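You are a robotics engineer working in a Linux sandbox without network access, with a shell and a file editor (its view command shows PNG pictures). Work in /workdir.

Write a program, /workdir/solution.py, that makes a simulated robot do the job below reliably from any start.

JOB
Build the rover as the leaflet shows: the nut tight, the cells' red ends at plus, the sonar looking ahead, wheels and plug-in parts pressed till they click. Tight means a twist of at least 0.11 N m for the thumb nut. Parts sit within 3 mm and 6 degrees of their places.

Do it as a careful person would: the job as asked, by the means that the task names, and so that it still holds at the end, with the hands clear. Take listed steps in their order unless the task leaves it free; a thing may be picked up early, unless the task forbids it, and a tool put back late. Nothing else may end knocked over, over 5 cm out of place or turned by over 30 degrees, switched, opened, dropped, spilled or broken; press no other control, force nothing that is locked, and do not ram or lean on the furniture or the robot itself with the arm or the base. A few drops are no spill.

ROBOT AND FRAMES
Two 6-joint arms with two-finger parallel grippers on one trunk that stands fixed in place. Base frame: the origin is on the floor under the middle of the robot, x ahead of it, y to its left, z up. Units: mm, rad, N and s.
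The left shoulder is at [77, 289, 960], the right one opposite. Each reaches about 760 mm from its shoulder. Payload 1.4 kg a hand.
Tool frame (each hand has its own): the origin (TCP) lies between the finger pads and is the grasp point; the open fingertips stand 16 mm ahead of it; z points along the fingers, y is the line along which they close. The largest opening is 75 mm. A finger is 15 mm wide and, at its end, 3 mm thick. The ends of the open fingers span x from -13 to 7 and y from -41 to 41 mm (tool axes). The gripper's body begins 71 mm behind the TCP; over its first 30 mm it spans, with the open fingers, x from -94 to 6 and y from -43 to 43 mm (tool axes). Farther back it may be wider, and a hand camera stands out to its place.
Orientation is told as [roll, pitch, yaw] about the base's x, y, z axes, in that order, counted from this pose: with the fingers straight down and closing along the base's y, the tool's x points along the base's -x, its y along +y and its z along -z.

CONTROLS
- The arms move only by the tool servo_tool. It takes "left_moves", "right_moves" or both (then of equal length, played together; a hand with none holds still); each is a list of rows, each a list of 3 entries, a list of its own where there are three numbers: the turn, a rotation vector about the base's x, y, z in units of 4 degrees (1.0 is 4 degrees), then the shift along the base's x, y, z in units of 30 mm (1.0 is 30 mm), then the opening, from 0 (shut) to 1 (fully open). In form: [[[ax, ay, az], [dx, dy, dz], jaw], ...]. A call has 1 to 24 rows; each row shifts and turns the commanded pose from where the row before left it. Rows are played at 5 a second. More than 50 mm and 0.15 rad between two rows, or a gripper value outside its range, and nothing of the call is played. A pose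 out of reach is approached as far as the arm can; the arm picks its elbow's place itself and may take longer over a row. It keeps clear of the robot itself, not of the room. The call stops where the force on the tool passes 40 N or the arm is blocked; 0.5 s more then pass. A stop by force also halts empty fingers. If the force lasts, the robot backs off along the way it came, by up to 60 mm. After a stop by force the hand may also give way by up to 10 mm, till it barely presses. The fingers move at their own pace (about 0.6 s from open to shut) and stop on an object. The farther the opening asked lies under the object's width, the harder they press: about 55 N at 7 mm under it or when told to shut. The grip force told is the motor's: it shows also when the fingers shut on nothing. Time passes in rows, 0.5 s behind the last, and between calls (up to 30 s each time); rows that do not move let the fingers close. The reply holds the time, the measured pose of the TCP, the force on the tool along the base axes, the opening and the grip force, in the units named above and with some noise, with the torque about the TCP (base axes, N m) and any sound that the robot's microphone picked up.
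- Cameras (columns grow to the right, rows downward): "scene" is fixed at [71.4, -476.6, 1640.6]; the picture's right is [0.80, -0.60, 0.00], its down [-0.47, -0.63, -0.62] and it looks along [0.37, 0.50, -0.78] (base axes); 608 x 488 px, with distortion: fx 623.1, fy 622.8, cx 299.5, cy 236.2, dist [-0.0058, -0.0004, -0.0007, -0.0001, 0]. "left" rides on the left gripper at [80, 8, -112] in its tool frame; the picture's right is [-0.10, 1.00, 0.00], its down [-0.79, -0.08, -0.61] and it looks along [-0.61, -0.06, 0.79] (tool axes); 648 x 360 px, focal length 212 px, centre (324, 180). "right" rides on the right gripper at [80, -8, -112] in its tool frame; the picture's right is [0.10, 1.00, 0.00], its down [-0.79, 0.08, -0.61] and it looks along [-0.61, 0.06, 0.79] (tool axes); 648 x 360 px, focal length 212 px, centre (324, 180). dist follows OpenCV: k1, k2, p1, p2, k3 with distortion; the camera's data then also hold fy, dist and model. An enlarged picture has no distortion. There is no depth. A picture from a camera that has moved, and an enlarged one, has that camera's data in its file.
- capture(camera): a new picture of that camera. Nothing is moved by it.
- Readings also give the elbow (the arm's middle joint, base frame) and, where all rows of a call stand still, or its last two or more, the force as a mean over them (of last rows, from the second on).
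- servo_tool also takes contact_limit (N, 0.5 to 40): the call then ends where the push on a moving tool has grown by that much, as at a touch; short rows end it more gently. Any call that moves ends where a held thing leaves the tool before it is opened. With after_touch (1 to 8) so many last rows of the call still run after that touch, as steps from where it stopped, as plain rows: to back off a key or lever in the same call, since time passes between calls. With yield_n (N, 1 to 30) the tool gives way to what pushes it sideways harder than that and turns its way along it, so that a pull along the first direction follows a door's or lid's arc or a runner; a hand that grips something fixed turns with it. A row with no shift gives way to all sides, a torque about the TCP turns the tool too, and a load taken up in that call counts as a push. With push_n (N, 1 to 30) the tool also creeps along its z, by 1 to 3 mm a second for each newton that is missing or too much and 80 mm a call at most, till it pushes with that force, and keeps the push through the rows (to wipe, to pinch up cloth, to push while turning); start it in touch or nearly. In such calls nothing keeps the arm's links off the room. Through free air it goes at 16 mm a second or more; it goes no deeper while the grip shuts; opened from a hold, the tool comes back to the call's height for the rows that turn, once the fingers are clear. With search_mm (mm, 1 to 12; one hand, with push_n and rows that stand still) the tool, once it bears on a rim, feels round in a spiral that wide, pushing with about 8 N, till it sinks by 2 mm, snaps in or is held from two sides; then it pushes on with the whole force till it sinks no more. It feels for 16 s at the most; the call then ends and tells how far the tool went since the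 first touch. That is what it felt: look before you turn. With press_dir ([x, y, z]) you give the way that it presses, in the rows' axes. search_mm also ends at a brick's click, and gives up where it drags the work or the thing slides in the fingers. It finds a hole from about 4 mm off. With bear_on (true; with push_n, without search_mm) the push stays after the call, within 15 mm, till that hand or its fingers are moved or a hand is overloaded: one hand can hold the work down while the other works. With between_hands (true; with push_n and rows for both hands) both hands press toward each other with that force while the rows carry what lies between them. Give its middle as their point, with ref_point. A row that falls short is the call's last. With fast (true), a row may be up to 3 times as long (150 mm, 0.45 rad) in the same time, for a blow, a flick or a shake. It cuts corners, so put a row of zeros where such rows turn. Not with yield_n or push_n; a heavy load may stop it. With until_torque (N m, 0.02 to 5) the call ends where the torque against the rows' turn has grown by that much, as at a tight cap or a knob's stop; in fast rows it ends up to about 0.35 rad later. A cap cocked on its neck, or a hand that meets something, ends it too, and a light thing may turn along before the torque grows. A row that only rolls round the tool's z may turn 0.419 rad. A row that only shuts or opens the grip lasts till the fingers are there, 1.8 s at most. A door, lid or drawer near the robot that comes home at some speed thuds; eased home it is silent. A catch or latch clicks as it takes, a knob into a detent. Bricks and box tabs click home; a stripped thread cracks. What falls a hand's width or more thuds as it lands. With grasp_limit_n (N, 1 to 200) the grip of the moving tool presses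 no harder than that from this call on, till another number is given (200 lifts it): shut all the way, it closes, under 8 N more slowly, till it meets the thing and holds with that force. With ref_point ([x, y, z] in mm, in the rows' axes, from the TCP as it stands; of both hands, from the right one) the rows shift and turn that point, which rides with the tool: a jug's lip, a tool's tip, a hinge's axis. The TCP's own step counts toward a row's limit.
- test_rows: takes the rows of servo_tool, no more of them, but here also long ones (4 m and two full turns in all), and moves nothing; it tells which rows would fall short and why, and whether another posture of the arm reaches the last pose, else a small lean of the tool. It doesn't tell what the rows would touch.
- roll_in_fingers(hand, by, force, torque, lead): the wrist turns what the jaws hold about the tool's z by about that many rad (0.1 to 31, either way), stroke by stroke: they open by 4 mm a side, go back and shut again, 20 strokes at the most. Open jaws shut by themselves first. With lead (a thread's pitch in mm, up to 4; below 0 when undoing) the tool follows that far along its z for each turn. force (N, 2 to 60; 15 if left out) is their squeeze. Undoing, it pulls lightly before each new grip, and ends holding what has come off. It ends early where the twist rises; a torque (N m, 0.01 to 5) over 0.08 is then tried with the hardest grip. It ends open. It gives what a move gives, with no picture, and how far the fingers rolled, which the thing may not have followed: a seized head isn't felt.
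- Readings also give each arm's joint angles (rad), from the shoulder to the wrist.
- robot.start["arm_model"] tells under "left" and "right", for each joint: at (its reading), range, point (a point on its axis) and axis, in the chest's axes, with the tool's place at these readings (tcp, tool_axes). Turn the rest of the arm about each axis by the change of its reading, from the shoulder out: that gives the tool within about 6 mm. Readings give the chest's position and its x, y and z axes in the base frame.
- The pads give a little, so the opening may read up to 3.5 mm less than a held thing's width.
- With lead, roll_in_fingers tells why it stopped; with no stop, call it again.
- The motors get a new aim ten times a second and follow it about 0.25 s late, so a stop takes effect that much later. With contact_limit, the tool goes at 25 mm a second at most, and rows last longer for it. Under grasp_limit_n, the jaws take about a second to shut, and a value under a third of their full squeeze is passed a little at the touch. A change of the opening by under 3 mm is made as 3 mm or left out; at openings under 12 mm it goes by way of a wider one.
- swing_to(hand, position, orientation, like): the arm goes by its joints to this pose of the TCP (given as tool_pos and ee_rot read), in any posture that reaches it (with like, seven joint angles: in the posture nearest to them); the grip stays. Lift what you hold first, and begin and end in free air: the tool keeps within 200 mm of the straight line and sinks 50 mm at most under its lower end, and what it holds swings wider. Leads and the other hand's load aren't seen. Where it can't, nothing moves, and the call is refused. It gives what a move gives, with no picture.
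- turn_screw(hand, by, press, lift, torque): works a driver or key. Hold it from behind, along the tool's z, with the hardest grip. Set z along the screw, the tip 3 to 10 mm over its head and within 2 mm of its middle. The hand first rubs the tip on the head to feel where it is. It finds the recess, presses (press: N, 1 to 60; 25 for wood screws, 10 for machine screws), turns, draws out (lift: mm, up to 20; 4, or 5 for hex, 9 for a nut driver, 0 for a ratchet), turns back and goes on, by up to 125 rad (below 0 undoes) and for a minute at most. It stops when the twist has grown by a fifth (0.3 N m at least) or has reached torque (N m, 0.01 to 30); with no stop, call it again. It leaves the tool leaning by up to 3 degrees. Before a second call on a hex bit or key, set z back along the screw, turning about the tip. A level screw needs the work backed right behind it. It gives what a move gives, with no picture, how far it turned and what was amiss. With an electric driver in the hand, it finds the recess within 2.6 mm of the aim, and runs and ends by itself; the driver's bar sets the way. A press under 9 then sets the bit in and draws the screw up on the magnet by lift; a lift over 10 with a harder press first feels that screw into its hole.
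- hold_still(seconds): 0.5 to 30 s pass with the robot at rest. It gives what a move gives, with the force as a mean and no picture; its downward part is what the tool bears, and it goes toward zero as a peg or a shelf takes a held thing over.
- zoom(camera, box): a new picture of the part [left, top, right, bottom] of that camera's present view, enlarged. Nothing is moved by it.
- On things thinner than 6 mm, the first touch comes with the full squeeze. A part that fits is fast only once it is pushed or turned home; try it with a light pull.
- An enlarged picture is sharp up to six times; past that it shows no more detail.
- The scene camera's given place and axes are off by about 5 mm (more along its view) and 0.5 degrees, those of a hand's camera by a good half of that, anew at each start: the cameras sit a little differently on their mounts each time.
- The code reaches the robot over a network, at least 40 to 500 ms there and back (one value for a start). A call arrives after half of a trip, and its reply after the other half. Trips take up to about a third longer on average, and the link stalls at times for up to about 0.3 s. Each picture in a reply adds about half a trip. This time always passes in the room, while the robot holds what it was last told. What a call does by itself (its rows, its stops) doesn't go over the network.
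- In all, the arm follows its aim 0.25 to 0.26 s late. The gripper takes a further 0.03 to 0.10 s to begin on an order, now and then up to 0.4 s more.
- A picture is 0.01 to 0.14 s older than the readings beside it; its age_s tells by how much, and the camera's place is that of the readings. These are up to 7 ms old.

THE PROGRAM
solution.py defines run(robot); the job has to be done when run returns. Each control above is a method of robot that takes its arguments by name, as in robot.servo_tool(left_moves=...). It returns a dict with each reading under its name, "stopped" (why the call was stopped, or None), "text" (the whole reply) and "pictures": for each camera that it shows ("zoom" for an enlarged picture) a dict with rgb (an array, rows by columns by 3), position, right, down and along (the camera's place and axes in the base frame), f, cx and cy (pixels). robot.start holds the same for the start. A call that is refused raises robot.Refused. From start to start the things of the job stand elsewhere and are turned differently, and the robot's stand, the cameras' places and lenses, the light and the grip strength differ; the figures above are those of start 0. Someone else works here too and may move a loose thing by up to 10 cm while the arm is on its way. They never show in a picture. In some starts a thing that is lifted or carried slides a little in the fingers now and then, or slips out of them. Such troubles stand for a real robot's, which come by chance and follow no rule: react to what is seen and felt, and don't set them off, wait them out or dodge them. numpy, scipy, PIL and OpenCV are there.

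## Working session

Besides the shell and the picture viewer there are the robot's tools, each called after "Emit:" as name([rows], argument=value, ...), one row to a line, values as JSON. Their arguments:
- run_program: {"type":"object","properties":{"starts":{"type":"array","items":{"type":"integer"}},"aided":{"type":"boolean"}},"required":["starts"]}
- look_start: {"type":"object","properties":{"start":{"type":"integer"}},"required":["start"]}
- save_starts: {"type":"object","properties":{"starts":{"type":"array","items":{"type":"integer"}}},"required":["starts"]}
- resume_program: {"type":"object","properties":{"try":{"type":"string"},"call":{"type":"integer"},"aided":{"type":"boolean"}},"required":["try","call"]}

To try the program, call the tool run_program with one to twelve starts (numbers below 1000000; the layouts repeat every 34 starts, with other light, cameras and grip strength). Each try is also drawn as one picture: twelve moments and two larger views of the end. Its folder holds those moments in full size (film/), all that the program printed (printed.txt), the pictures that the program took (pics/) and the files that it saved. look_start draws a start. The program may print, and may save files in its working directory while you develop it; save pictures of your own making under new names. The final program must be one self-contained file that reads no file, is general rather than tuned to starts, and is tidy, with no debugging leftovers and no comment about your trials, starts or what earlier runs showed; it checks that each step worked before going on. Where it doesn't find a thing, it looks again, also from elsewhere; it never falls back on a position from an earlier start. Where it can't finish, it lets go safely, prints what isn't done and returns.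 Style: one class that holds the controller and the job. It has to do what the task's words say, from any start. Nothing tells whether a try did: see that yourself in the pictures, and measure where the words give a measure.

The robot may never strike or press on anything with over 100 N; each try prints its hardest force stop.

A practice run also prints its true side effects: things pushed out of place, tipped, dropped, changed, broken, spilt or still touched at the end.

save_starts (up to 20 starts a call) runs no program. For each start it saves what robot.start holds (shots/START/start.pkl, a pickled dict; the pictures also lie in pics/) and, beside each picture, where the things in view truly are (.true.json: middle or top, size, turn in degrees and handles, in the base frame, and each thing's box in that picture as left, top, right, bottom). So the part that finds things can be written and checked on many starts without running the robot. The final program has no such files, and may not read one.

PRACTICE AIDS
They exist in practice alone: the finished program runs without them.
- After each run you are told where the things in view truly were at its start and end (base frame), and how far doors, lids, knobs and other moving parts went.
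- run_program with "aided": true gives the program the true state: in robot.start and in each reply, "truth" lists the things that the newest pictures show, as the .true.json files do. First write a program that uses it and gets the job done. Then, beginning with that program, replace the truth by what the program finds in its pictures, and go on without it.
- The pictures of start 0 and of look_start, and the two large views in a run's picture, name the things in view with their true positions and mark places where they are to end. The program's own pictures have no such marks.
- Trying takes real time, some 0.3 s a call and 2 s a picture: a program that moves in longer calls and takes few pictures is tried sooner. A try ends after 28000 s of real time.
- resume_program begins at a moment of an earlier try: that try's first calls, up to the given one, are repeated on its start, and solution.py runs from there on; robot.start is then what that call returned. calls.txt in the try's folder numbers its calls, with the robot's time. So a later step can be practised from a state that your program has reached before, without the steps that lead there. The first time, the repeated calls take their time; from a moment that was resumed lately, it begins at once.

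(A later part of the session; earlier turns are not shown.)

```bash
cd /workdir && cat src/*.py
```

```text
import itertools
from types import SimpleNamespace

import cv2
import numpy as np
from scipy.spatial import ConvexHull
from scipy.spatial.transform import Rotation

# ---------------------------------------------------------------- rigid motions

X, Y, Z = np.eye(3)


def unit(v):
    return v / (np.linalg.norm(v, axis=-1, keepdims=True) + 1e-12)


def turn(axis, degrees):
    return Rotation.from_rotvec(np.multiply(axis, np.radians(degrees))).as_matrix()


def frame(place=(0, 0, 0), axes=np.eye(3)):
    pose = np.eye(4)
    pose[:3, :3], pose[:3, 3] = axes, place
    return pose


def inverse(pose):
    return frame(-pose[:3, :3].T @ pose[:3, 3], pose[:3, :3].T)


def carry(pose, points):
    return np.asarray(points, float) @ pose[:3, :3].T + pose[:3, 3]


def nudged(pose, step):
    """The pose shifted by step[:3] and turned about its own origin by step[3:]."""
    return frame(pose[:3, 3] + step[:3], Rotation.from_rotvec(step[3:]).as_matrix() @ pose[:3, :3])


def gap(start, goal):
    """The step that nudges start into goal."""
    return np.r_[goal[:3, 3] - start[:3, 3], Rotation.from_matrix(goal[:3, :3] @ start[:3, :3].T).as_rotvec()]


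def shifted(pose, by):
    return frame(pose[:3, 3] + by, pose[:3, :3])


def square(axes):
    u, _, vt = np.linalg.svd(axes)
    return u @ vt


def angle(a, b):
    return np.degrees(np.arccos(np.clip(unit(np.asarray(a, float)) @ unit(np.asarray(b, float)), -1, 1)))


def apart(a, b):
    """Distance in mm and angle in degrees between two poses."""
    step = gap(a, b)
    return np.linalg.norm(step[:3]), np.degrees(np.linalg.norm(step[3:]))


# ---------------------------------------------------------------- shapes

PAINTS = {
    "table": (150, 165, 125), "deck": (200, 155, 35), "rim": (55, 53, 48), "black": (32, 32, 28),
    "red": (170, 45, 40), "blue": (35, 95, 150), "sky": (40, 130, 200), "purple": (90, 55, 125),
    "green": (45, 115, 55), "orange": (205, 85, 20), "cream": (205, 198, 170), "wood": (175, 130, 80),
    "gold": (165, 125, 35), "steel": (135, 140, 125), "finger": (45, 45, 40), "unsure": (0, 0, 0),
}
PAINT = {name: i for i, name in enumerate(PAINTS)}
PALETTE = np.array(list(PAINTS.values()), float)


def block(size, at=(0, 0, 0), bevel=0.0):
    corners = np.array(list(itertools.product((-1, 1), repeat=3)))
    cuts = bevel * (1 - np.eye(3)) if bevel else [0]
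    return np.vstack([corners * (np.divide(size, 2) - cut) for cut in cuts]) + at


def lathe(profile, at=(0, 0, 0), axis=2, sides=32):
    """A body of revolution from (radius, height) pairs."""
    a = np.arange(sides) * 2 * np.pi / sides
    grow = 2 / (1 + np.cos(np.pi / sides))
    rings = [np.c_[grow * r * np.cos(a), grow * r * np.sin(a), np.full(sides, h)] for r, h in profile]
    return np.roll(np.vstack(rings), axis - 2, axis=1) + at


def plate(width, length, radius, low, high):
    a = np.radians(np.linspace(0, 90, 4))
    arc = np.c_[width / 2 - radius + radius * np.cos(a), length / 2 - radius + radius * np.sin(a)]
    return np.array([(sx * x, sy * y, z) for x, y in arc for sx in (-1, 1) for sy in (-1, 1) for z in (low, high)])


def wall(centre, axis, inner, thick, length, low, high, lead=1.5):
    """A wall whose face, with a lead-in at its top, lies at inner along the axis from the centre."""
    out = np.sign(inner)
    section = [(0, low), (thick, low), (thick, high), (lead, high), (0, high - lead * 4 / 3)]
    points = np.array([(inner + out * d, s * length / 2, z) for d, z in section for s in (-1, 1)])
    return points[:, [axis, 1 - axis, 2]] + (*centre, 0)


def socket(centre, width, length, low, high, thick=3.0):
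    return ([wall(centre, 0, s * width / 2, thick, length + 2 * thick, low, high) for s in (-1, 1)]
            + [wall(centre, 1, s * length / 2, thick, width + 2 * thick, low, high) for s in (-1, 1)])


def shape(solids, spacing=0.8):
    """Convex solids, given as (corners, paint), with their faces and with points along their edges."""
    planes, starts, paints, edge_rows = [], [], [], []
    for corners, paint in solids:
        hull = ConvexHull(corners)
        faces = hull.equations
        starts.append(sum(map(len, planes)))
        planes.append(faces[np.unique(faces.round(4) + 0.0, axis=0, return_index=True)[1]])
        paints.append(PAINT[paint])
        for i, others in enumerate(hull.neighbors):
            for k, j in enumerate(others):
                if i < j and faces[i, :3] @ faces[j, :3] < 0.9999:
                    a, b = corners[np.delete(hull.simplices[i], k)]
                    n = max(1, round(np.linalg.norm(b - a) / spacing))
                    points = a + (np.arange(n)[:, None] + 0.5) / n * (b - a)
                    facts = np.r_[unit(b - a), faces[i, :3], faces[j, :3], PAINT[paint]]
                    edge_rows.append(np.c_[points, np.tile(facts, (n, 1))])
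    rows = np.vstack(edge_rows)
    bodies = [corners for corners, _ in solids]
    corners = np.vstack(bodies)
    return SimpleNamespace(
        planes=planes, paints=paints, bodies=bodies, corners=corners[ConvexHull(corners).vertices],
        middles=np.array([(b.min(0) + b.max(0)) / 2 for b in bodies]),
        radii=np.array([np.linalg.norm(np.ptp(b, axis=0)) / 2 for b in bodies]),
        points=rows[:, :3], tangents=rows[:, 3:6], left=rows[:, 6:9], right=rows[:, 9:12],
        paint=rows[:, 12].astype(int))


def cast(world, eye, rays):
    """How far unit rays from the eye go till they meet one of the (shape, pose) pairs, and the paint there."""
    depth, paint = np.full(len(rays), np.inf), np.full(len(rays), PAINT["table"])
    for body, pose in world:
        origin, local = carry(inverse(pose), eye), rays @ pose[:3, :3]
        toward = body.middles - origin
        near = np.sum(toward ** 2, axis=1) - (local @ toward.T) ** 2 < body.radii ** 2
        for k in np.flatnonzero(near.any(axis=0)):
            rows, faces = np.flatnonzero(near[:, k]), body.planes[k]
            slope = local[rows] @ faces[:, :3].T
            reach = -(faces[:, :3] @ origin + faces[:, 3]) / np.where(slope == 0, 1e-12, slope)
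            enter = np.where(slope < 0, reach, -np.inf).max(axis=1)
            leave = np.where(slope >= 0, reach, np.inf).min(axis=1)
            hit = (enter < leave) & (enter > 0) & (enter < depth[rows])
            depth[rows[hit]], paint[rows[hit]] = enter[hit], body.paints[k]
    return depth, paint


# ---------------------------------------------------------------- the kit

DECK = 12.0


def chassis_solids(p):
    """The chassis: x toward the plus marks, y toward the tail, z up from the table."""
    solids = [(plate(100, 245, p['rad'], DECK - p['thick'], DECK), "deck"),
              (lathe([(2.5, DECK), (2.5, 49.5), (1, 52)], (0, p['axle'], 0), sides=12), "unsure"),
              (lathe([(3, DECK), (3, 20.5), (1.5, 23)], (0, p['peg'], 0), sides=12), "unsure")]
    c = p['clear']; t = p['wall']
    rims = socket((p['cx'], p['cy']), 44 + c, 28 + c, DECK, DECK + p['h2'], t) + socket((p['rx'], p['cy']), 18 + c, 24 + c, DECK, DECK + p['h2'], t)
    rims += socket((0, p['fy']), 36 + c, p['sw'], DECK, DECK + p['h3'], t)
    for s in (-1, 1):
        rims += socket((s * p['mx'], p['axle']), p['ml'], p['mw'], DECK, DECK + p['h1'], t)
        rims += socket((s * p['lx'], p['fy']), 14 + c, 14 + c, DECK, DECK + p['h4'], t)
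        for y in (p['y1'], p['y2']):
            rims += [wall((s * p['px'], y), 1, k * p['pi'], t, p['pl'], DECK, DECK + p['h5']) for k in (-1, 1)]
            solids.append((wall((0, y), 0, s * p['ex'], 3, 14, DECK, DECK + 14), "unsure"))
            solids.append((block((p['kw'], 14, 0.1), (s * p['kx'], y, DECK)), "red" if s > 0 else "black"))
    return solids + [(rim, "rim") for rim in rims]

CH = dict(rad=8, thick=5, axle=70, peg=110, clear=0.8, wall=3, cx=-20, cy=-65.5, rx=31, fy=-106, sw=12.8, mx=27, ml=39, mw=20.8, lx=37,
          h1=5.5, h2=5.5, h3=5.5, h4=8, h5=12, y1=20, y2=-22, px=24, pi=9.4, pl=8, ex=33.2, kw=11, kx=42.8)

# ---------------------------------------------------------------- pictures


def picture(data):
    axes = square(np.array([data["right"], data["down"], data["along"]]).T)
    return SimpleNamespace(rgb=data["rgb"].astype(np.float32), f=data["f"], middle=np.array([data["cx"], data["cy"]]),
                           size=np.array(data["rgb"].shape[1::-1]), pose=frame(data["position"], axes))


def pixels(pic, points):
    """Where points, given in the camera's axes, lie in the picture."""
    return pic.middle + pic.f * points[..., :2] / np.maximum(points[..., 2:], 1.0)


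def rays_at(pic, uv):
    flat = (np.asarray(uv, float) - pic.middle) / pic.f
    return unit(np.concatenate([flat, np.ones_like(flat[..., :1])], axis=-1))


def colours_at(image, uv):
    at = (uv - 0.5).astype(np.float32)
    return cv2.remap(image, at[..., 0], at[..., 1], cv2.INTER_LINEAR, borderMode=cv2.BORDER_REPLICATE)


def within(pic, uv, margin):
    return np.all((uv > margin) & (uv < pic.size - margin), axis=-1)


def edges_seen(pic, body, pose, others=(), most=700):
    """Points on the edges that the camera sees, with the paints on both sides. Poses are in the camera's axes."""
    points = carry(pose, body.points)
    rays = unit(points)
    left, right = body.left @ pose[:3, :3].T, body.right @ pose[:3, :3].T
    facing = np.c_[np.sum(left * rays, axis=1), np.sum(right * rays, axis=1)] < 0
    crease = facing.all(axis=1) & (np.sum(left * right, axis=1) < 0.85)
    keep = np.flatnonzero(((facing[:, 0] != facing[:, 1]) | crease) & (points[:, 2] > 20)
                          & within(pic, pixels(pic, points), 4))
    keep = keep[np.linspace(0, len(keep) - 1, min(len(keep), 3 * most)).astype(int)]
    points, rays, tangents = points[keep], rays[keep], body.tangents[keep] @ pose[:3, :3].T
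    across = unit(np.cross(tangents, rays))
    across *= np.sign(np.sum(across * (left + right)[keep], axis=1))[:, None]
    distance = np.linalg.norm(points, axis=1)
    aside = across * np.maximum(0.3, 1.2 * distance / pic.f)[:, None]
    depth, paint = cast([(body, pose), *others], np.zeros(3),
                        unit(np.vstack([points + 0.02 * across, points - aside, points + aside])))
    depth, (_, inner, outer) = depth.reshape(3, -1), paint.reshape(3, -1)
    crease = crease[keep]
    good = (depth[0] > distance - 0.5) & (inner == body.paint[keep]) & (depth[1] > distance - 3)
    good &= (inner != PAINT["unsure"]) & (outer != PAINT["unsure"]) & (depth[2] > distance - 3)
    plain = np.abs(PALETTE[inner] - PALETTE[outer]).max(axis=1) < 30
    good &= ~plain | (inner == PAINT["steel"]) | (crease & (inner != PAINT["rim"]))
    good = np.flatnonzero(good)
    good = good[np.linspace(0, len(good) - 1, min(len(good), most)).astype(int)]
    uv = pixels(pic, points[good])
    along = unit(pixels(pic, points[good] + 0.1 * tangents[good]) - uv)
    normals = along[:, ::-1] * (1, -1)
    normals *= np.sign(np.sum(normals * (pixels(pic, points[good] + 0.1 * across[good]) - uv), axis=1))[:, None]
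    loose = plain | (inner == PAINT["steel"]) | (outer == PAINT["steel"])
    return SimpleNamespace(points=body.points[keep][good], normals=normals, inner=inner[good], outer=outer[good],
                           loose=loose[good], crease=(crease & plain)[good], index=keep[good])


TONES = np.array([[0.25, 0.25, 0.25], [1.0, -1.0, 0.0], [0.45, 0.45, -0.9]])


def edge_strengths(pic, edges, uv, reach):
    """How much the picture, at whole pixel steps across each edge, changes as that edge's paints would have it."""
    steps = np.arange(-reach - 3, reach + 4)
    along = edges.normals[:, ::-1] * (1, -1)
    line = uv[:, None] + steps[None, :, None] * edges.normals[:, None]
    profile = sum(colours_at(pic.rgb, line + k * along[:, None]) for k in (-2, -1, 0, 1, 2)) / 5
    rise = (profile[:, 4:] + profile[:, 3:-1] - profile[:, 1:-3] - profile[:, :-4]) / 2
    level = (profile[:, 4:] + profile[:, :-4]).mean(axis=2) / 2 + 25
    change = rise @ TONES.T
    wanted = unit((PALETTE[edges.outer] - PALETTE[edges.inner]) @ TONES.T)
    size = np.linalg.norm(change, axis=2)
    agree = np.einsum("ijk,ik->ij", change, wanted)
    raw = np.where(edges.loose[:, None], size, np.maximum(agree, 0) ** 2 / (size + 1e-6))
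    return raw, raw / level


def edge_offsets(pic, edges, uv, reach):
    """How many pixels outward each edge is found, and how sure that is."""
    raw, strength = edge_strengths(pic, edges, uv, reach)
    steps = np.arange(-reach, reach + 1)
    peak = (raw[:, 1:-1] >= raw[:, :-2]) & (raw[:, 1:-1] > raw[:, 2:])
    sure = 1 - np.exp(-(strength[:, 1:-1] / 0.15) ** 2)
    merit = peak * np.sqrt(strength[:, 1:-1]) * sure * np.exp(-0.7 * (steps / reach) ** 2)
    best, rows = merit.argmax(axis=1), np.arange(len(uv))
    before, top, after = (raw[rows, best + k] for k in range(3))
    fine = np.clip(0.5 * (after - before) / (2 * top - before - after + 1e-6), -0.5, 0.5)
    return steps[best] + fine, (peak * sure)[rows, best]


def slopes(pic, edges, pose):
    """Pixels that each edge moves outward for each component of a nudge of the pose."""
    points = carry(pose, edges.points)
    pull = np.c_[edges.normals, -np.sum(edges.normals * points[:, :2], axis=1) / points[:, 2]] * pic.f / points[:, 2:]
    return np.c_[pull, np.cross(points - pose[:3, 3], pull)]


def spread(mm, degrees, axes=np.eye(3)):
    """The weight of a guess that is good to so many mm along, and degrees about, the given axes."""
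    both = np.kron(np.eye(2), axes)
    return both @ np.diag(np.r_[np.broadcast_to(mm, 3), np.radians(np.broadcast_to(degrees, 3))] ** -2.0) @ both.T


def fit(pic, body, pose, others=(), guess=None, weight=spread(20, 10), reaches=(3, 2, 1.2, 0.7, 0.5, 0.4)):
    """Lay a shape's edges on those of the picture, seeking them within the reaches (mm) in turn."""
    guess = pose if guess is None else guess
    result = SimpleNamespace(pose=pose, score=0.0, count=0, weight=weight)
    for reach_mm in reaches:
        edges = edges_seen(pic, body, pose, others)
        if len(edges.points) < 12:
            return result
        scale = pic.f / np.median(carry(pose, edges.points)[:, 2])
        reach = max(2, round(reach_mm * scale))
        uv = pixels(pic, carry(pose, edges.points))
        offsets, sure = edge_offsets(pic, edges, uv, reach)
        sure = sure * np.where(edges.crease, 0.4 * (reach_mm < 1), 1)
        rows, step, back = slopes(pic, edges, pose), np.zeros(6), gap(pose, guess)
        for width in (reach, reach / 2, reach / 3, max(0.6, reach / 5)):
            weights = sure / (1 + ((offsets - rows @ step) / width) ** 2) ** 2
            trust = min(1, 60 / len(rows)) / max(0.5, reach / 5) ** 2
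            normal = trust * (rows.T * weights) @ rows
            step = np.linalg.solve(normal + weight, trust * rows.T @ (weights * offsets) + weight @ back)
        pose = nudged(pose, step)
    misses = offsets - rows @ step
    matched = sure * np.exp(-0.5 * (misses / max(1.0, 0.2 * scale)) ** 2)
    outline = ~edges.crease
    return SimpleNamespace(pose=pose, score=matched[outline].sum() / (outline.sum() + 5), count=len(rows),
                           weight=normal, edges=edges, misses=misses, sure=sure)


def slide(pic, body, pose, others=(), reach_mm=15, blur_mm=0.7):
    """Shift a shape across the line of sight to where its outline meets the most edges; gives the pose and a mark."""
    edges = edges_seen(pic, body, pose, others, most=160)
    use = ~edges.crease
    if use.sum() < 10:
        return pose, 0.0
    points = carry(pose, edges.points[use])
    scale = pic.f / np.median(points[:, 2])
    shrink = max(1, round(blur_mm * scale))
    cache = pic.__dict__.setdefault("slopes", {})
    if shrink not in cache:
        small = cv2.GaussianBlur(pic.rgb, (0, 0), 0.8 * shrink)[shrink // 2::shrink, shrink // 2::shrink]
        level = small.mean(axis=2, keepdims=True) + 25
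        cache[shrink] = [cv2.Sobel(small, -1, *way) / 4 @ TONES.T.astype(np.float32) / level for way in ((1, 0), (0, 1))]
    by_x, by_y = cache[shrink]
    n = max(1, round(reach_mm * scale / shrink))
    by_x, by_y = (np.pad(g, ((n, n + 1), (n, n + 1), (0, 0))) for g in (by_x, by_y))
    wanted = unit((PALETTE[edges.outer] - PALETTE[edges.inner]) @ TONES.T).astype(np.float32)
    total = np.zeros((2 * n + 1, 2 * n + 1), np.float32)
    cells = (pixels(pic, points) / shrink).astype(int)
    for (u, v), (nx, ny), tone, loose in zip(cells, edges.normals[use], wanted[use], edges.loose[use]):
        window = np.s_[v:v + 2 * n + 1, u:u + 2 * n + 1]
        change = float(nx) * by_x[window] + float(ny) * by_y[window]
        size = np.sqrt(np.einsum("ijk,ijk->ij", change, change))
        value = 0.7 * size if loose else np.maximum(change @ tone, 0) ** 2 / (size + 1e-6)
        total += value / (value + 0.15)
    v, u = np.unravel_index(total.argmax(), total.shape)
    middle = points.mean(axis=0)
    ray = rays_at(pic, pixels(pic, middle) + (np.array([u, v]) - n) * shrink)
    swing = Rotation.from_rotvec(np.cross(unit(middle), ray)).as_matrix()
    return frame(axes=swing) @ pose, total.max() / (len(cells) + 5)


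# ---------------------------------------------------------------- the arms

DOWN = np.diag([-1.0, 1.0, -1.0])


def arm_geometry(start, side):
    """Link lengths and limits for the angles: heading, shoulder, elbow, wrist pitch, wrist swing and roll."""
    model, real = start["arm_model"][side], [0, 1, 3, 4, 5, 6]
    chest = frame(start["chest position"], np.array(start["chest axes"]).T)
    points, axes = carry(chest, model["point"])[real], np.array(model["axis"])[real] @ chest[:3, :3].T
    tool = chest @ frame(model["tcp"], square(np.array(model["tool_axes"]).T))
    wrist = points[4] + axes[4] * (axes[4] @ (points[3] - points[4]))
    lengths = np.linalg.norm(np.diff([points[1], points[2], points[3], wrist], axis=0), axis=1)
    arm = SimpleNamespace(root=np.r_[points[0, :2], points[1, 2]], lead=np.linalg.norm((points[1] - points[0])[:2]),
                          lengths=lengths, wrist=carry(inverse(tool), wrist) * (1, 0, 1))
    angles = solve(arm, tool)[0]
    signs = np.sign(np.sum(jacobian(arm, angles)[3:].T * axes, axis=1))
    room = signs[:, None] * (np.array(model["range"])[real] - np.array(model["at"])[real, None])
    arm.limits = np.sort(angles[:, None] + room, axis=1)
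    return arm


def solve(arm, tools):
    """The joint angles for tool poses, and by how many mm the arm could stretch farther."""
    x, z = tools[..., :3, 0], tools[..., :3, 2]
    wrist = tools[..., :3, 3] + tools[..., :3, :3] @ arm.wrist - arm.root
    heading = np.arctan2(wrist[..., 1], wrist[..., 0])
    out = np.stack([np.cos(heading), np.sin(heading), 0 * heading], axis=-1)
    side = np.cross(Z, out)
    swing = np.arcsin(np.clip(np.sum(z * side, axis=-1), -1, 1))
    pitch = np.arctan2(np.sum(z * out, axis=-1), z[..., 2]) % (2 * np.pi)
    plain = np.cos(pitch)[..., None] * out - np.sin(pitch)[..., None] * Z
    roll = np.arctan2(np.sum(np.cross(plain, x) * z, axis=-1), np.sum(plain * x, axis=-1))
    upper, fore, last = arm.lengths
    far, high = np.sum(wrist * out, axis=-1) - arm.lead - last * np.sin(pitch), wrist[..., 2] - last * np.cos(pitch)
    elbow = np.arccos(np.clip((far ** 2 + high ** 2 - upper ** 2 - fore ** 2) / (2 * upper * fore), -1, 1))
    shoulder = np.arctan2(far, high) - np.arctan2(fore * np.sin(elbow), upper + fore * np.cos(elbow))
    angles = np.stack([heading, shoulder, elbow, pitch - shoulder - elbow, swing, roll], axis=-1)
    return angles, upper + fore - np.hypot(far, high)


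def links(arm, angles):
    """The tool's pose, and a point on and the direction of each joint's axis."""
    heading, shoulder, elbow, pitch, swing, roll = np.moveaxis(np.asarray(angles, float), -1, 0)[..., None]
    out = np.cos(heading) * X + np.sin(heading) * Y
    side = np.cross(Z, out)
    points, lean = [arm.root + 0 * out, arm.root + arm.lead * out], 0
    for length, bend in zip(arm.lengths, (shoulder, elbow, pitch)):
        lean = lean + bend
        way = np.sin(lean) * out + np.cos(lean) * Z
        points.append(points[-1] + length * way)
    plain = np.cross(side, way)
    z = np.cos(swing) * way + np.sin(swing) * side
    x = np.cos(roll) * plain + np.sin(roll) * np.cross(z, plain)
    tool = np.zeros(out.shape[:-1] + (4, 4))
    tool[..., :3, :3] = np.stack([x, np.cross(z, x), z], axis=-1)
    tool[..., :3, 3], tool[..., 3, 3] = points[-1] - tool[..., :3, :3] @ arm.wrist, 1
    return tool, np.stack([*points, points[-1]], axis=-2), np.stack([Z + 0 * out, side, side, side, -plain, z], axis=-2)


def jacobian(arm, angles):
    tool, points, axes = links(arm, angles)
    return np.vstack([np.cross(axes, tool[:3, 3] - points).T, axes.T])
```

```bash
cd /workdir && cat dev.py harness.py calib.py pm.py kin.py t5.py t6.py mont.py solution.py; ls runs runs/009* | head -40
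```

```text
import cv2, json, numpy as np
from scipy.spatial.transform import Rotation as Rot
def load(path):
    d=json.load(open(path[:-4]+'.json')); d['rgb']=cv2.imread(path)[:,:,::-1].copy(); return d
def camT(p):
    T=np.eye(4); R=np.array([p['right'],p['down'],p['along']]).T
    u,s,vt=np.linalg.svd(R); T[:3,:3]=u@vt; T[:3,3]=p['position']; return T
def pose(x,y,z,yaw):
    T=np.eye(4); T[:3,:3]=Rot.from_euler('z',yaw,degrees=True).as_matrix(); T[:3,3]=x,y,z; return T
def proj(p,P,T=None):
    T=camT(p) if T is None else T
    d=(np.asarray(P,float)-T[:3,3])@T[:3,:3]
    return np.stack([p['cx']+p['f']*d[...,0]/d[...,2],p['cy']+p['f']*d[...,1]/d[...,2]],-1)
def rect(p,T,xr,yr,s,axes=(0,1),c=0,Tc=None):
    """picture on the plane (axes) of frame T at coordinate c of the third axis"""
    xs=np.arange(xr[0],xr[1],1/s); ys=np.arange(yr[1],yr[0],-1/s)
    X,Y=np.meshgrid(xs,ys); P=np.full(X.shape+(3,),float(c)); P[...,axes[0]]=X; P[...,axes[1]]=Y
    uv=proj(p,P@T[:3,:3].T+T[:3,3],Tc).astype(np.float32)-0.5
    return cv2.remap(p['rgb'],uv[...,0],uv[...,1],cv2.INTER_CUBIC)[:,:,::-1].copy()
def grid(im,xr,yr,s,step=10):
    o=im.copy()
    for x in np.arange(np.ceil(xr[0]/step)*step,xr[1],step):
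        u=int(round((x-xr[0])*s)); cv2.line(o,(u,0),(u,im.shape[0]),(255,255,0),1); cv2.putText(im,'%d'%x,(u+2,12),0,0.4,(0,0,255),1); cv2.putText(o,'%d'%x,(u+2,12),0,0.4,(0,0,255),1)
    for y in np.arange(np.ceil(yr[0]/step)*step,yr[1],step):
        v=int(round((yr[1]-y)*s)); cv2.line(o,(0,v),(im.shape[1],v),(255,255,0),1); cv2.putText(im,'%d'%y,(2,v-2),0,0.4,(0,0,255),1); cv2.putText(o,'%d'%y,(2,v-2),0,0.4,(0,0,255),1)
    return cv2.addWeighted(im,0.6,o,0.4,0)
def draw(pic,items,up=2,crop=None):
    import lib
    im=cv2.resize(np.clip(pic.rgb,0,255).astype(np.uint8)[:,:,::-1],None,fx=up,fy=up,interpolation=cv2.INTER_CUBIC)
    for k,(b,T) in enumerate(items):
        e=lib.edges_seen(pic,b,T,items[:k]+items[k+1:],most=3000)
        if not len(e.points): continue
        for (u,v),c in zip(lib.pixels(pic,lib.carry(T,e.points))*up,e.crease):
            cv2.circle(im,(int((u-.5)*16),int((v-.5)*16)),12,(255,255,0) if c else (255,0,255),-1,cv2.LINE_AA,4)
    return im
from lib import *
import pickle,time
class H:
    def __init__(s,robot):
        s.robot=robot; s.r=robot.start; s.arm={k:arm_geometry(robot.start,k) for k in('left','right')}
        s.aim={}; s.jaw={'left':1,'right':1}; s.log=[]
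        s.cam={k:inverse(s.tool(k))@picture(robot.start['pictures'][k]).pose for k in s.arm} if 'left' in robot.start['pictures'] else None
        s.truth=robot.start.get('truth')
    def tool(s,k): return frame(s.r[k+'_tool_pos'],Rotation.from_euler('xyz',s.r[k+'_ee_rot']).as_matrix()@DOWN)
    def th(s,k): return solve(s.arm[k],s.tool(k))[0]
    def swing(s,k,T):
        s.r=s.robot.swing_to(hand=k,position=T[:3,3].tolist(),orientation=Rotation.from_matrix(T[:3,:3]@DOWN).as_euler('xyz').tolist()); s.aim[k]=T
    def rows(s,k,poses):
        out=[]
        for T in poses:
            g=gap(s.aim[k],T); s.aim[k]=T
            out.append([(g[3:]/np.radians(4)).tolist(),(g[:3]/30).tolist(),s.jaw[k]])
        return out
    def play(s,k,poses,**kw):
        for i in range(0,len(poses),24):
            s.r=s.robot.servo_tool(**{k+'_moves':s.rows(k,poses[i:i+24])},**kw)
            if s.r['stopped']: print('STOP',s.r['stopped']); return False
        return True
    def line(s,k,T,step=35,rest=2,**kw):
        g=gap(s.aim[k],T); n=int(max(np.linalg.norm(g[:3])/step,np.linalg.norm(g[3:])/0.12))+1
        return s.play(k,[nudged(s.aim[k],g*(i+1)/n) for i in range(n)]+[T]*rest,**kw)
    def joint(s,k,T,rest=0):
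        a=solve(s.arm[k],s.aim[k])[0]; b=solve(s.arm[k],T)[0]
        for n in range(1,200):
            P=links(s.arm[k],np.linspace(a,b,n+1))[0]
            d=np.array([apart(p,q) for p,q in zip(P,P[1:])]).max(0)
            if d[0]<45 and d[1]<8: break
        return s.play(k,list(P[1:])+[T]*rest)
    def ok(s,k,T,m=0.08):
        th,sl=solve(s.arm[k],T); L=s.arm[k].limits
        return sl>4 and (th>L[:,0]+m).all() and (th<L[:,1]-m).all()
    def go(s,k,T,high=930):
        def up(T):
            for h in (high,high-30,high-60,high-90,0):
                U=T.copy(); U[2,3]=max(h,T[2,3])
                if s.ok(k,U,0.02): return U
            return T
        s.line(k,up(s.aim[k]),rest=0); s.joint(k,up(T)); return s.line(k,T,rest=4)
    def zoom(s,k,uv,z):
        w,h=(648/z,360/z) if k!='scene' else (608/z,488/z); W,Hh=w*z,h*z
        u=np.clip(uv[0],w/2,W-w/2); v=np.clip(uv[1],h/2,Hh-h/2)
        r=s.robot.zoom(camera=k,box=[int(u-w/2),int(v-h/2),int(u+w/2),int(v+h/2)])
        return r['pictures']['zoom']
    def px(s,k,P):
        c=carry(inverse(s.tool(k)@s.cam[k]),P); return np.array([324,180])+211.9*c[:2]/c[2]
    def note(s,**kw):
        s.log.append(dict(kw,r={k:v for k,v in s.r.items() if k not in('pictures',)},aim=dict(s.aim))); pickle.dump(s.log,open('log.pkl','wb'))
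def down(x,y,z,yaw=0,tilt=0,roll=0): return frame((x,y,z),turn(Z,yaw)@turn(Y,tilt)@turn(X,roll)@DOWN)
from lib import *
import dev,pickle,glob
np.set_printoptions(precision=2,suppress=True,linewidth=200)
def ids(solids,spacing=0.8):
    out=[];base=0
    for corners,paint in solids:
        hull=ConvexHull(corners); faces=hull.equations
        for i,others in enumerate(hull.neighbors):
            for k,j in enumerate(others):
                if i<j and faces[i,:3]@faces[j,:3]<0.9999:
                    ia,ib=np.delete(hull.simplices[i],k); n=max(1,round(np.linalg.norm(corners[ib]-corners[ia])/spacing))
                    out+=[(base+ia,base+ib,(t+.5)/n) for t in range(n)]
        base+=len(corners)
    return np.array(out)
def calibrate(fn,P,views,free=None,iters=3,reaches=(1.5,1,0.6),others=None,weight=spread(20,10)):
    """views: list of [pic,pose] or [pic,pose,others]"""
    free=free or list(P)
    for it in range(iters):
        S=fn(P); B=shape(S); I=ids(S); V0=np.vstack([c for c,_ in S]); D=[]
        for k in free:
            d=(np.vstack([c for c,_ in fn(dict(P,**{k:P[k]+1e-3}))])-V0)/1e-3
            D.append(d[I[:,0].astype(int)]*(1-I[:,2:])+d[I[:,1].astype(int)]*I[:,2:])
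        D=np.array(D); A=np.eye(len(free))*0.5; b=np.zeros(len(free)); sc=[]
        for v in views:
            r=fit(v[0],B,v[1],v[2] if len(v)>2 else (),reaches=reaches,weight=weight); sc.append(r.score)
            if r.score<0.2: continue
            v[1]=r.pose; J=slopes(v[0],r.edges,r.pose)
            K=np.einsum('kij,ij->ik',D[:,r.edges.index],J[:,:3]@r.pose[:3,:3])
            s=v[0].f/np.median(carry(r.pose,r.edges.points)[:,2])
            w=r.sure/(1+(r.misses/max(1,(0.6 if it<iters-1 else 0.25)*s))**2)**2/10
            N=(J.T*w)@J+weight; K2=K-J@np.linalg.solve(N,(J.T*w)@K)
            A+=(K2.T*w)@K2; b+=(K2.T*w)@r.misses
        d=np.linalg.solve(A,b)
        for k,x in zip(free,d): P[k]=P[k]+x
    print('scores',np.percentile(sc,[0,10,50,100]),', '.join(f'{k}={P[k]:.2f}' for k in free))
    return P
from lib import *
def motor(p): return [(block((p['a'],20,20),(-19+p['a']/2,0,0),p['b1']),'steel'),(block((38-p['a'],20,20),(p['a']/2,0,0),p['b2']),'gold'),
    (lathe([(p['r1'],19),(p['r1'],p['c'])],axis=0,sides=16),'steel'),(lathe([(p['r2'],p['c']),(p['r2'],35.5),(p['r3'],37)],axis=0,sides=16),'steel')]
def clamp(p): return [(plate(58,p['w'],p['r'],p['leg'],p['h']),'red')]+[(block((p['ll'],3,p['leg']),(sx*p['lx'],sy*(p['w']/2-1.5),p['leg']/2)),'red') for sx in(-1,1) for sy in(-1,1)]+[(lathe([(p['hole'],p['h']),(p['hole'],p['h']+.05)],sides=16),'black')]
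def nut(p): return [(lathe([(p['r'],p['h1']),(p['r'],14)]),'sky'),(lathe([(p['rb'],0),(p['rb'],p['h1'])]),'sky'),(lathe([(p['hole'],14),(p['hole'],14.05)],sides=16),'black')]
def wheel(p): return [(lathe([(22,-p['w']),(22,p['w'])],axis=0,sides=48),'black'),(lathe([(p['hub'],-p['hw']),(p['hub'],p['hw'])],axis=0),'cream'),(lathe([(p['hole'],-p['hw']-.05),(p['hole'],p['hw']+.05)],axis=0,sides=16),'black')]
def cell(p): return [(lathe([(p['r'],-32.5),(p['r'],p['a'])],axis=0),'green'),(lathe([(p['r'],p['a']),(p['r'],p['e'])],axis=0),'red'),(lathe([(p['rb'],p['e']),(p['rb'],32.5)],axis=0,sides=16),'steel')]
def controller(p): return [(block((44,p['w'],p['h']),bevel=p['b']),'blue')]
def radio(p): return [(block((p['w'],24,p['h']),bevel=p['b']),'purple')]
def sensor(p): return [(block((p['w'],p['w'],26),bevel=p['b']),'black')]
def sonar(p): return [(block((36,p['t'],p['h']),bevel=p['b']),'cream')]+[(lathe([(p['r'],-14),(p['r'],-p['t']/2)],(s*p['ex'],0,p['ez']),axis=1,sides=24),'steel') for s in(-1,1)]
def lamp(p): return [(lathe([(p['r'],0),(p['r'],p['a'])]),'black'),(lathe([(p['r'],p['a']),(p['r'],p['z1']),(p['r2'],p['z2']),(p['r3'],p['z3']),(1,35)]),'orange')]
I=np.eye(3)
M={'gear motor':(motor,dict(a=24,b1=2,b2=1,r1=3.5,c=24,r2=2,r3=1),I),
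'motor clamp':(clamp,dict(w=27,r=2,leg=4,h=13,ll=14,lx=21,hole=3),I),
'thumb nut':(nut,dict(r=9.8,h1=4,rb=6,hole=2.8),I),
'rover wheel':(wheel,dict(w=8,hub=15,hw=8.2,hole=2.2),I),
'round cell':(cell,dict(r=9,a=20,e=31.5,rb=4),I),
'rover controller':(controller,dict(w=28,h=16,b=2),I),
'radio module':(radio,dict(w=18,h=16,b=2),I),
'line sensor':(sensor,dict(w=14,b=2),turn(X,90)),
'sonar module':(sonar,dict(t=12,h=28,b=2,r=7,ex=9,ez=3),turn(X,90)),
'tail lamp':(lamp,dict(r=8,a=13,z1=27,r2=7,z2=31,r3=4,z3=34),turn(X,90))}
def fingers(p,w):
    S=[]
    for s in(-1,1):
        sec=lambda z,xf,xb,t,g=0,tb=None:[(xf,s*(w/2+g),z),(xf,s*(w/2+t),z),(xb,s*(w/2+g),z),(xb,s*(w/2+(t if tb is None else tb)),z)]
        a=sec(16,p['xf0'],p['xb0'],p['t0']); b=sec(p['z1'],p['xf1'],p['xb1'],p['t1'],0,p['t1']); c=sec(p['z2'],p['xf2'],p['xb2'],p['t2'],p['g2'],p['t2'])
        S+=[(np.array(a+b),'finger'),(np.array(b+c),'finger'),(block((100,40,40),(-42,s*(w/2+5),-73)),'unsure')]
    return S
FP=dict(xf0=6.5,xb0=-5,t0=1.7,z1=-10,xf1=6.5,xb1=-26,t1=6.3,z2=-52,xf2=6.5,xb2=-54,t2=24,g2=2.5)
import numpy as np
from scipy.spatial.transform import Rotation as Rot
DOWN=np.diag([-1.,1,-1])
J6=[0,1,3,4,5,6]
class Kin:
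    def __init__(s,start,side):
        m=start['arm_model'][side]
        C=np.array(start['chest axes']).T; c=np.array(start['chest position'])
        s.q0=np.array(m['at'])[J6]; s.range=np.array(m['range'])[J6]
        s.pt=np.array(m['point'])[J6]@C.T+c; s.ax=np.array(m['axis'])[J6]@C.T
        s.ax/=np.linalg.norm(s.ax,axis=1)[:,None]
        s.T0=np.eye(4); u,_,vt=np.linalg.svd(C@np.array(m['tool_axes']).T); s.T0[:3,:3]=u@vt; s.T0[:3,3]=C@m['tcp']+c
    def fk(s,q,jac=False):
        T=np.eye(4); A=[];P=[]
        for i in range(6):
            A.append(T[:3,:3]@s.ax[i]); P.append(T[:3,:3]@s.pt[i]+T[:3,3])
            E=np.eye(4); E[:3,:3]=Rot.from_rotvec(s.ax[i]*(q[i]-s.q0[i])).as_matrix(); E[:3,3]=s.pt[i]-E[:3,:3]@s.pt[i]
            T=T@E
        T=T@s.T0
        if not jac: return T
        A=np.array(A);P=np.array(P)
        return T,np.vstack([np.cross(A,T[:3,3]-P).T,A.T])
    def ik(s,G,q):
        q=np.array(q,float)
        for i in range(30):
            T,J=s.fk(q,True)
            e=np.r_[G[:3,3]-T[:3,3],Rot.from_matrix(G[:3,:3]@T[:3,:3].T).as_rotvec()]
            d=np.linalg.solve(J,e); q+=d*min(1,0.4/max(1e-9,abs(d).max()))
            if abs(d).max()<1e-7: break
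        return q
def toolT(r,side):
    T=np.eye(4); T[:3,:3]=Rot.from_euler('xyz',r[side+'_ee_rot']).as_matrix()@DOWN; T[:3,3]=r[side+'_tool_pos']; return T
from lib import *
import pickle
from scipy.optimize import least_squares
np.set_printoptions(precision=2,suppress=True,linewidth=200)
D=pickle.load(open('tmp/cal.pkl','rb'))
def tool(r,k): return frame(r[k+'_tool_pos'],Rotation.from_euler('xyz',r[k+'_ee_rot']).as_matrix()@DOWN)
def grav(arm,th):
    T,P,A=links(arm,th)
    M=[(1.5,(P[1]+P[2])/2,1),(1.0,(P[2]+P[3])/2,2),(0.4,(P[3]+P[4])/2,3),(0.4,P[4],4),(0.8,carry(T,(-35,0,-100)),5)]
    return np.array([sum(np.cross(c-P[j],-9.81e-3*m*Z)@A[j] for m,c,l in M if l>=j) for j in range(6)])
for s in (13,17):
  st=pickle.load(open(f'shots/{s}/start.pkl','rb'))
  for k in ('left','right'):
    arm=arm_geometry(st,k); E=[d for d in D if d[0]==s and d[1]==k]
    TH=np.array([solve(arm,tool(d[3],k))[0] for d in E]); G=np.array([grav(arm,t) for t in TH]); 
    ER=np.array([solve(arm,d[4][k])[0] for d in E])-TH
    mount=[inverse(tool(d[3],k))@d[7] for d in E]
    for mode in range(4):
        def res(x):
            out=[]
            for d,th,g,e,m in zip(E,TH,G,ER,mount):
                t=th+x[:6]*1e-3+(mode>0)*x[15:21]*g*1e-3+(mode>1)*x[21:27]*np.tanh(e/0.003)*1e-3+(mode>2)*x[27:33]*np.tanh(g/0.15)*1e-3
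                T=links(arm,t)[0]; C=nudged(m,x[6:12]*[1,1,1,1e-3,1e-3,1e-3]); W=nudged(d[2],np.r_[x[12:14],0,0,0,x[14]*1e-3])
                out.append(gap(T,W@inverse(d[6])@inverse(C))*[1,1,1,250,250,250])
            return np.r_[np.ravel(out),x/np.r_[[60]*6,[5]*3,[10]*3,.5,.5,8,[20]*18]*0.5]
        o=least_squares(res,np.zeros(33)); r=o.fun[:-33].reshape(-1,6)/[1,1,1,4.36,4.36,4.36]
        print(s,k,mode,'rms',r.std(0),'off',o.x[:6].round(),'cam',o.x[6:12].round(1),'comp',o.x[15:21].round(1),'back',o.x[21:27].round(1),o.x[27:].round(1))
from calib import *
from pm import *
from mont import mont
import json
def search(p,B,R,C,z0):
    c=[]
    mid=(B.corners.max(0)+B.corners.min(0))/2
    for y in range(0,360,15):
        Rr=turn(Z,y)@R; T=frame(C-Rr@mid,Rr)
        c.append(slide(p,B,inverse(p.pose)@T,reach_mm=22,blur_mm=0.8))
    c.sort(key=lambda a:-a[1])
    return max((fit(p,B,T,weight=spread(10,(3,3,15),inverse(p.pose)[:3,:3])) for T,m in c[:5]),key=lambda r:r.score)
V={k:[] for k in M}
for s in (13,17):
    for e in pickle.load(open(f'runs/008_start{s}/log.pkl','rb')):
        if e['kind'] in M: V[e['kind']].append((picture(e['pic']),np.array(e['truth']['centre'])))
T14=json.load(open('shots/14/pics/000_scene.true.json'))['things']
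for i,t in enumerate([t for t in T14 if t['name'] in M]):
  if glob.glob(f'runs/006_start14/pics/{i+4:03d}_zoom.png'): V[t['name']].append((picture(dev.load(f'runs/006_start14/pics/{i+4:03d}_zoom.png')),np.array(t['centre'])))
ims=[];out={}
for k,(fn,P,R) in M.items():
    B=shape(fn(P)); views=[]
    for p,C in V[k]:
        r=search(p,B,R,C,0); views.append([p,r.pose])
    print(k,end=' '); P=calibrate(fn,dict(P),views,iters=4,weight=spread(10,4)); B=shape(fn(P)); out[k]=(P,views)
    for p,T in views[:2]+views[-1:]:
        im=dev.draw(p,[(B,T)],1); u,v=pixels(p,carry(T,B.corners.mean(0))).astype(int); u=np.clip(u,160,p.size[0]-160); v=np.clip(v,150,p.size[1]-150)
        ims.append(im[v-150:v+150,u-160:u+160])
mont(ims,'tmp/a.png',6); pickle.dump(out,open('tmp/parts.pkl','wb'))
import cv2, numpy as np, sys
def mont(files, out, cols=3, w=None, labels=None):
    ims=[cv2.imread(f) if isinstance(f,str) else f for f in files]
    if w: ims=[cv2.resize(i,(w,int(i.shape[0]*w/i.shape[1])),interpolation=cv2.INTER_AREA) for i in ims]
    H=max(i.shape[0] for i in ims); W=max(i.shape[1] for i in ims)
    rows=(len(ims)+cols-1)//cols
    M=np.zeros((rows*H,cols*W,3),np.uint8)
    for k,i in enumerate(ims):
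        i=i.copy()
        if labels: cv2.putText(i,str(labels[k]),(4,18),0,0.6,(0,255,255),2)
        M[k//cols*H:k//cols*H+i.shape[0],k%cols*W:k%cols*W+i.shape[1]]=i
    cv2.imwrite(out,M)
if __name__=='__main__':
    mont(sys.argv[4:],sys.argv[1],int(sys.argv[2]),int(sys.argv[3]) or None,[f.split('/')[-1][:3] for f in sys.argv[4:]])
import sys; sys.path.insert(0,'/workdir')
from harness import *
def run(robot):
    h=H(robot); h.note(kind='start')
    h.swing('left',down(250,480,980,30))
    sc=picture(robot.start['pictures']['scene'])
    d=unit(np.array([300,-250,930])-sc.pose[:3,3]); yaw=np.degrees(np.arctan2(d[1],d[0]))-90
    for y,j in((yaw,0),(yaw-90,0),(yaw-90,1)):
        T=down(300,-250,900,y); h.swing('right',T); h.jaw['right']=j; h.play('right',[T]*4)
        for P,z in(((0,0,-20),5),((0,0,-130),1.8)):
            uv=pixels(sc,carry(inverse(sc.pose)@T,P)); h.note(kind='hand',pic=h.zoom('scene',uv,z))
runs:
003_start0
004_start9
005_start9
006_start14
006_start25
007_start9
008_start13
008_start17
009_start14

runs/009_start14:
calls.txt
film
film.png
log.pkl
pics
printed.txt
solution.py
```

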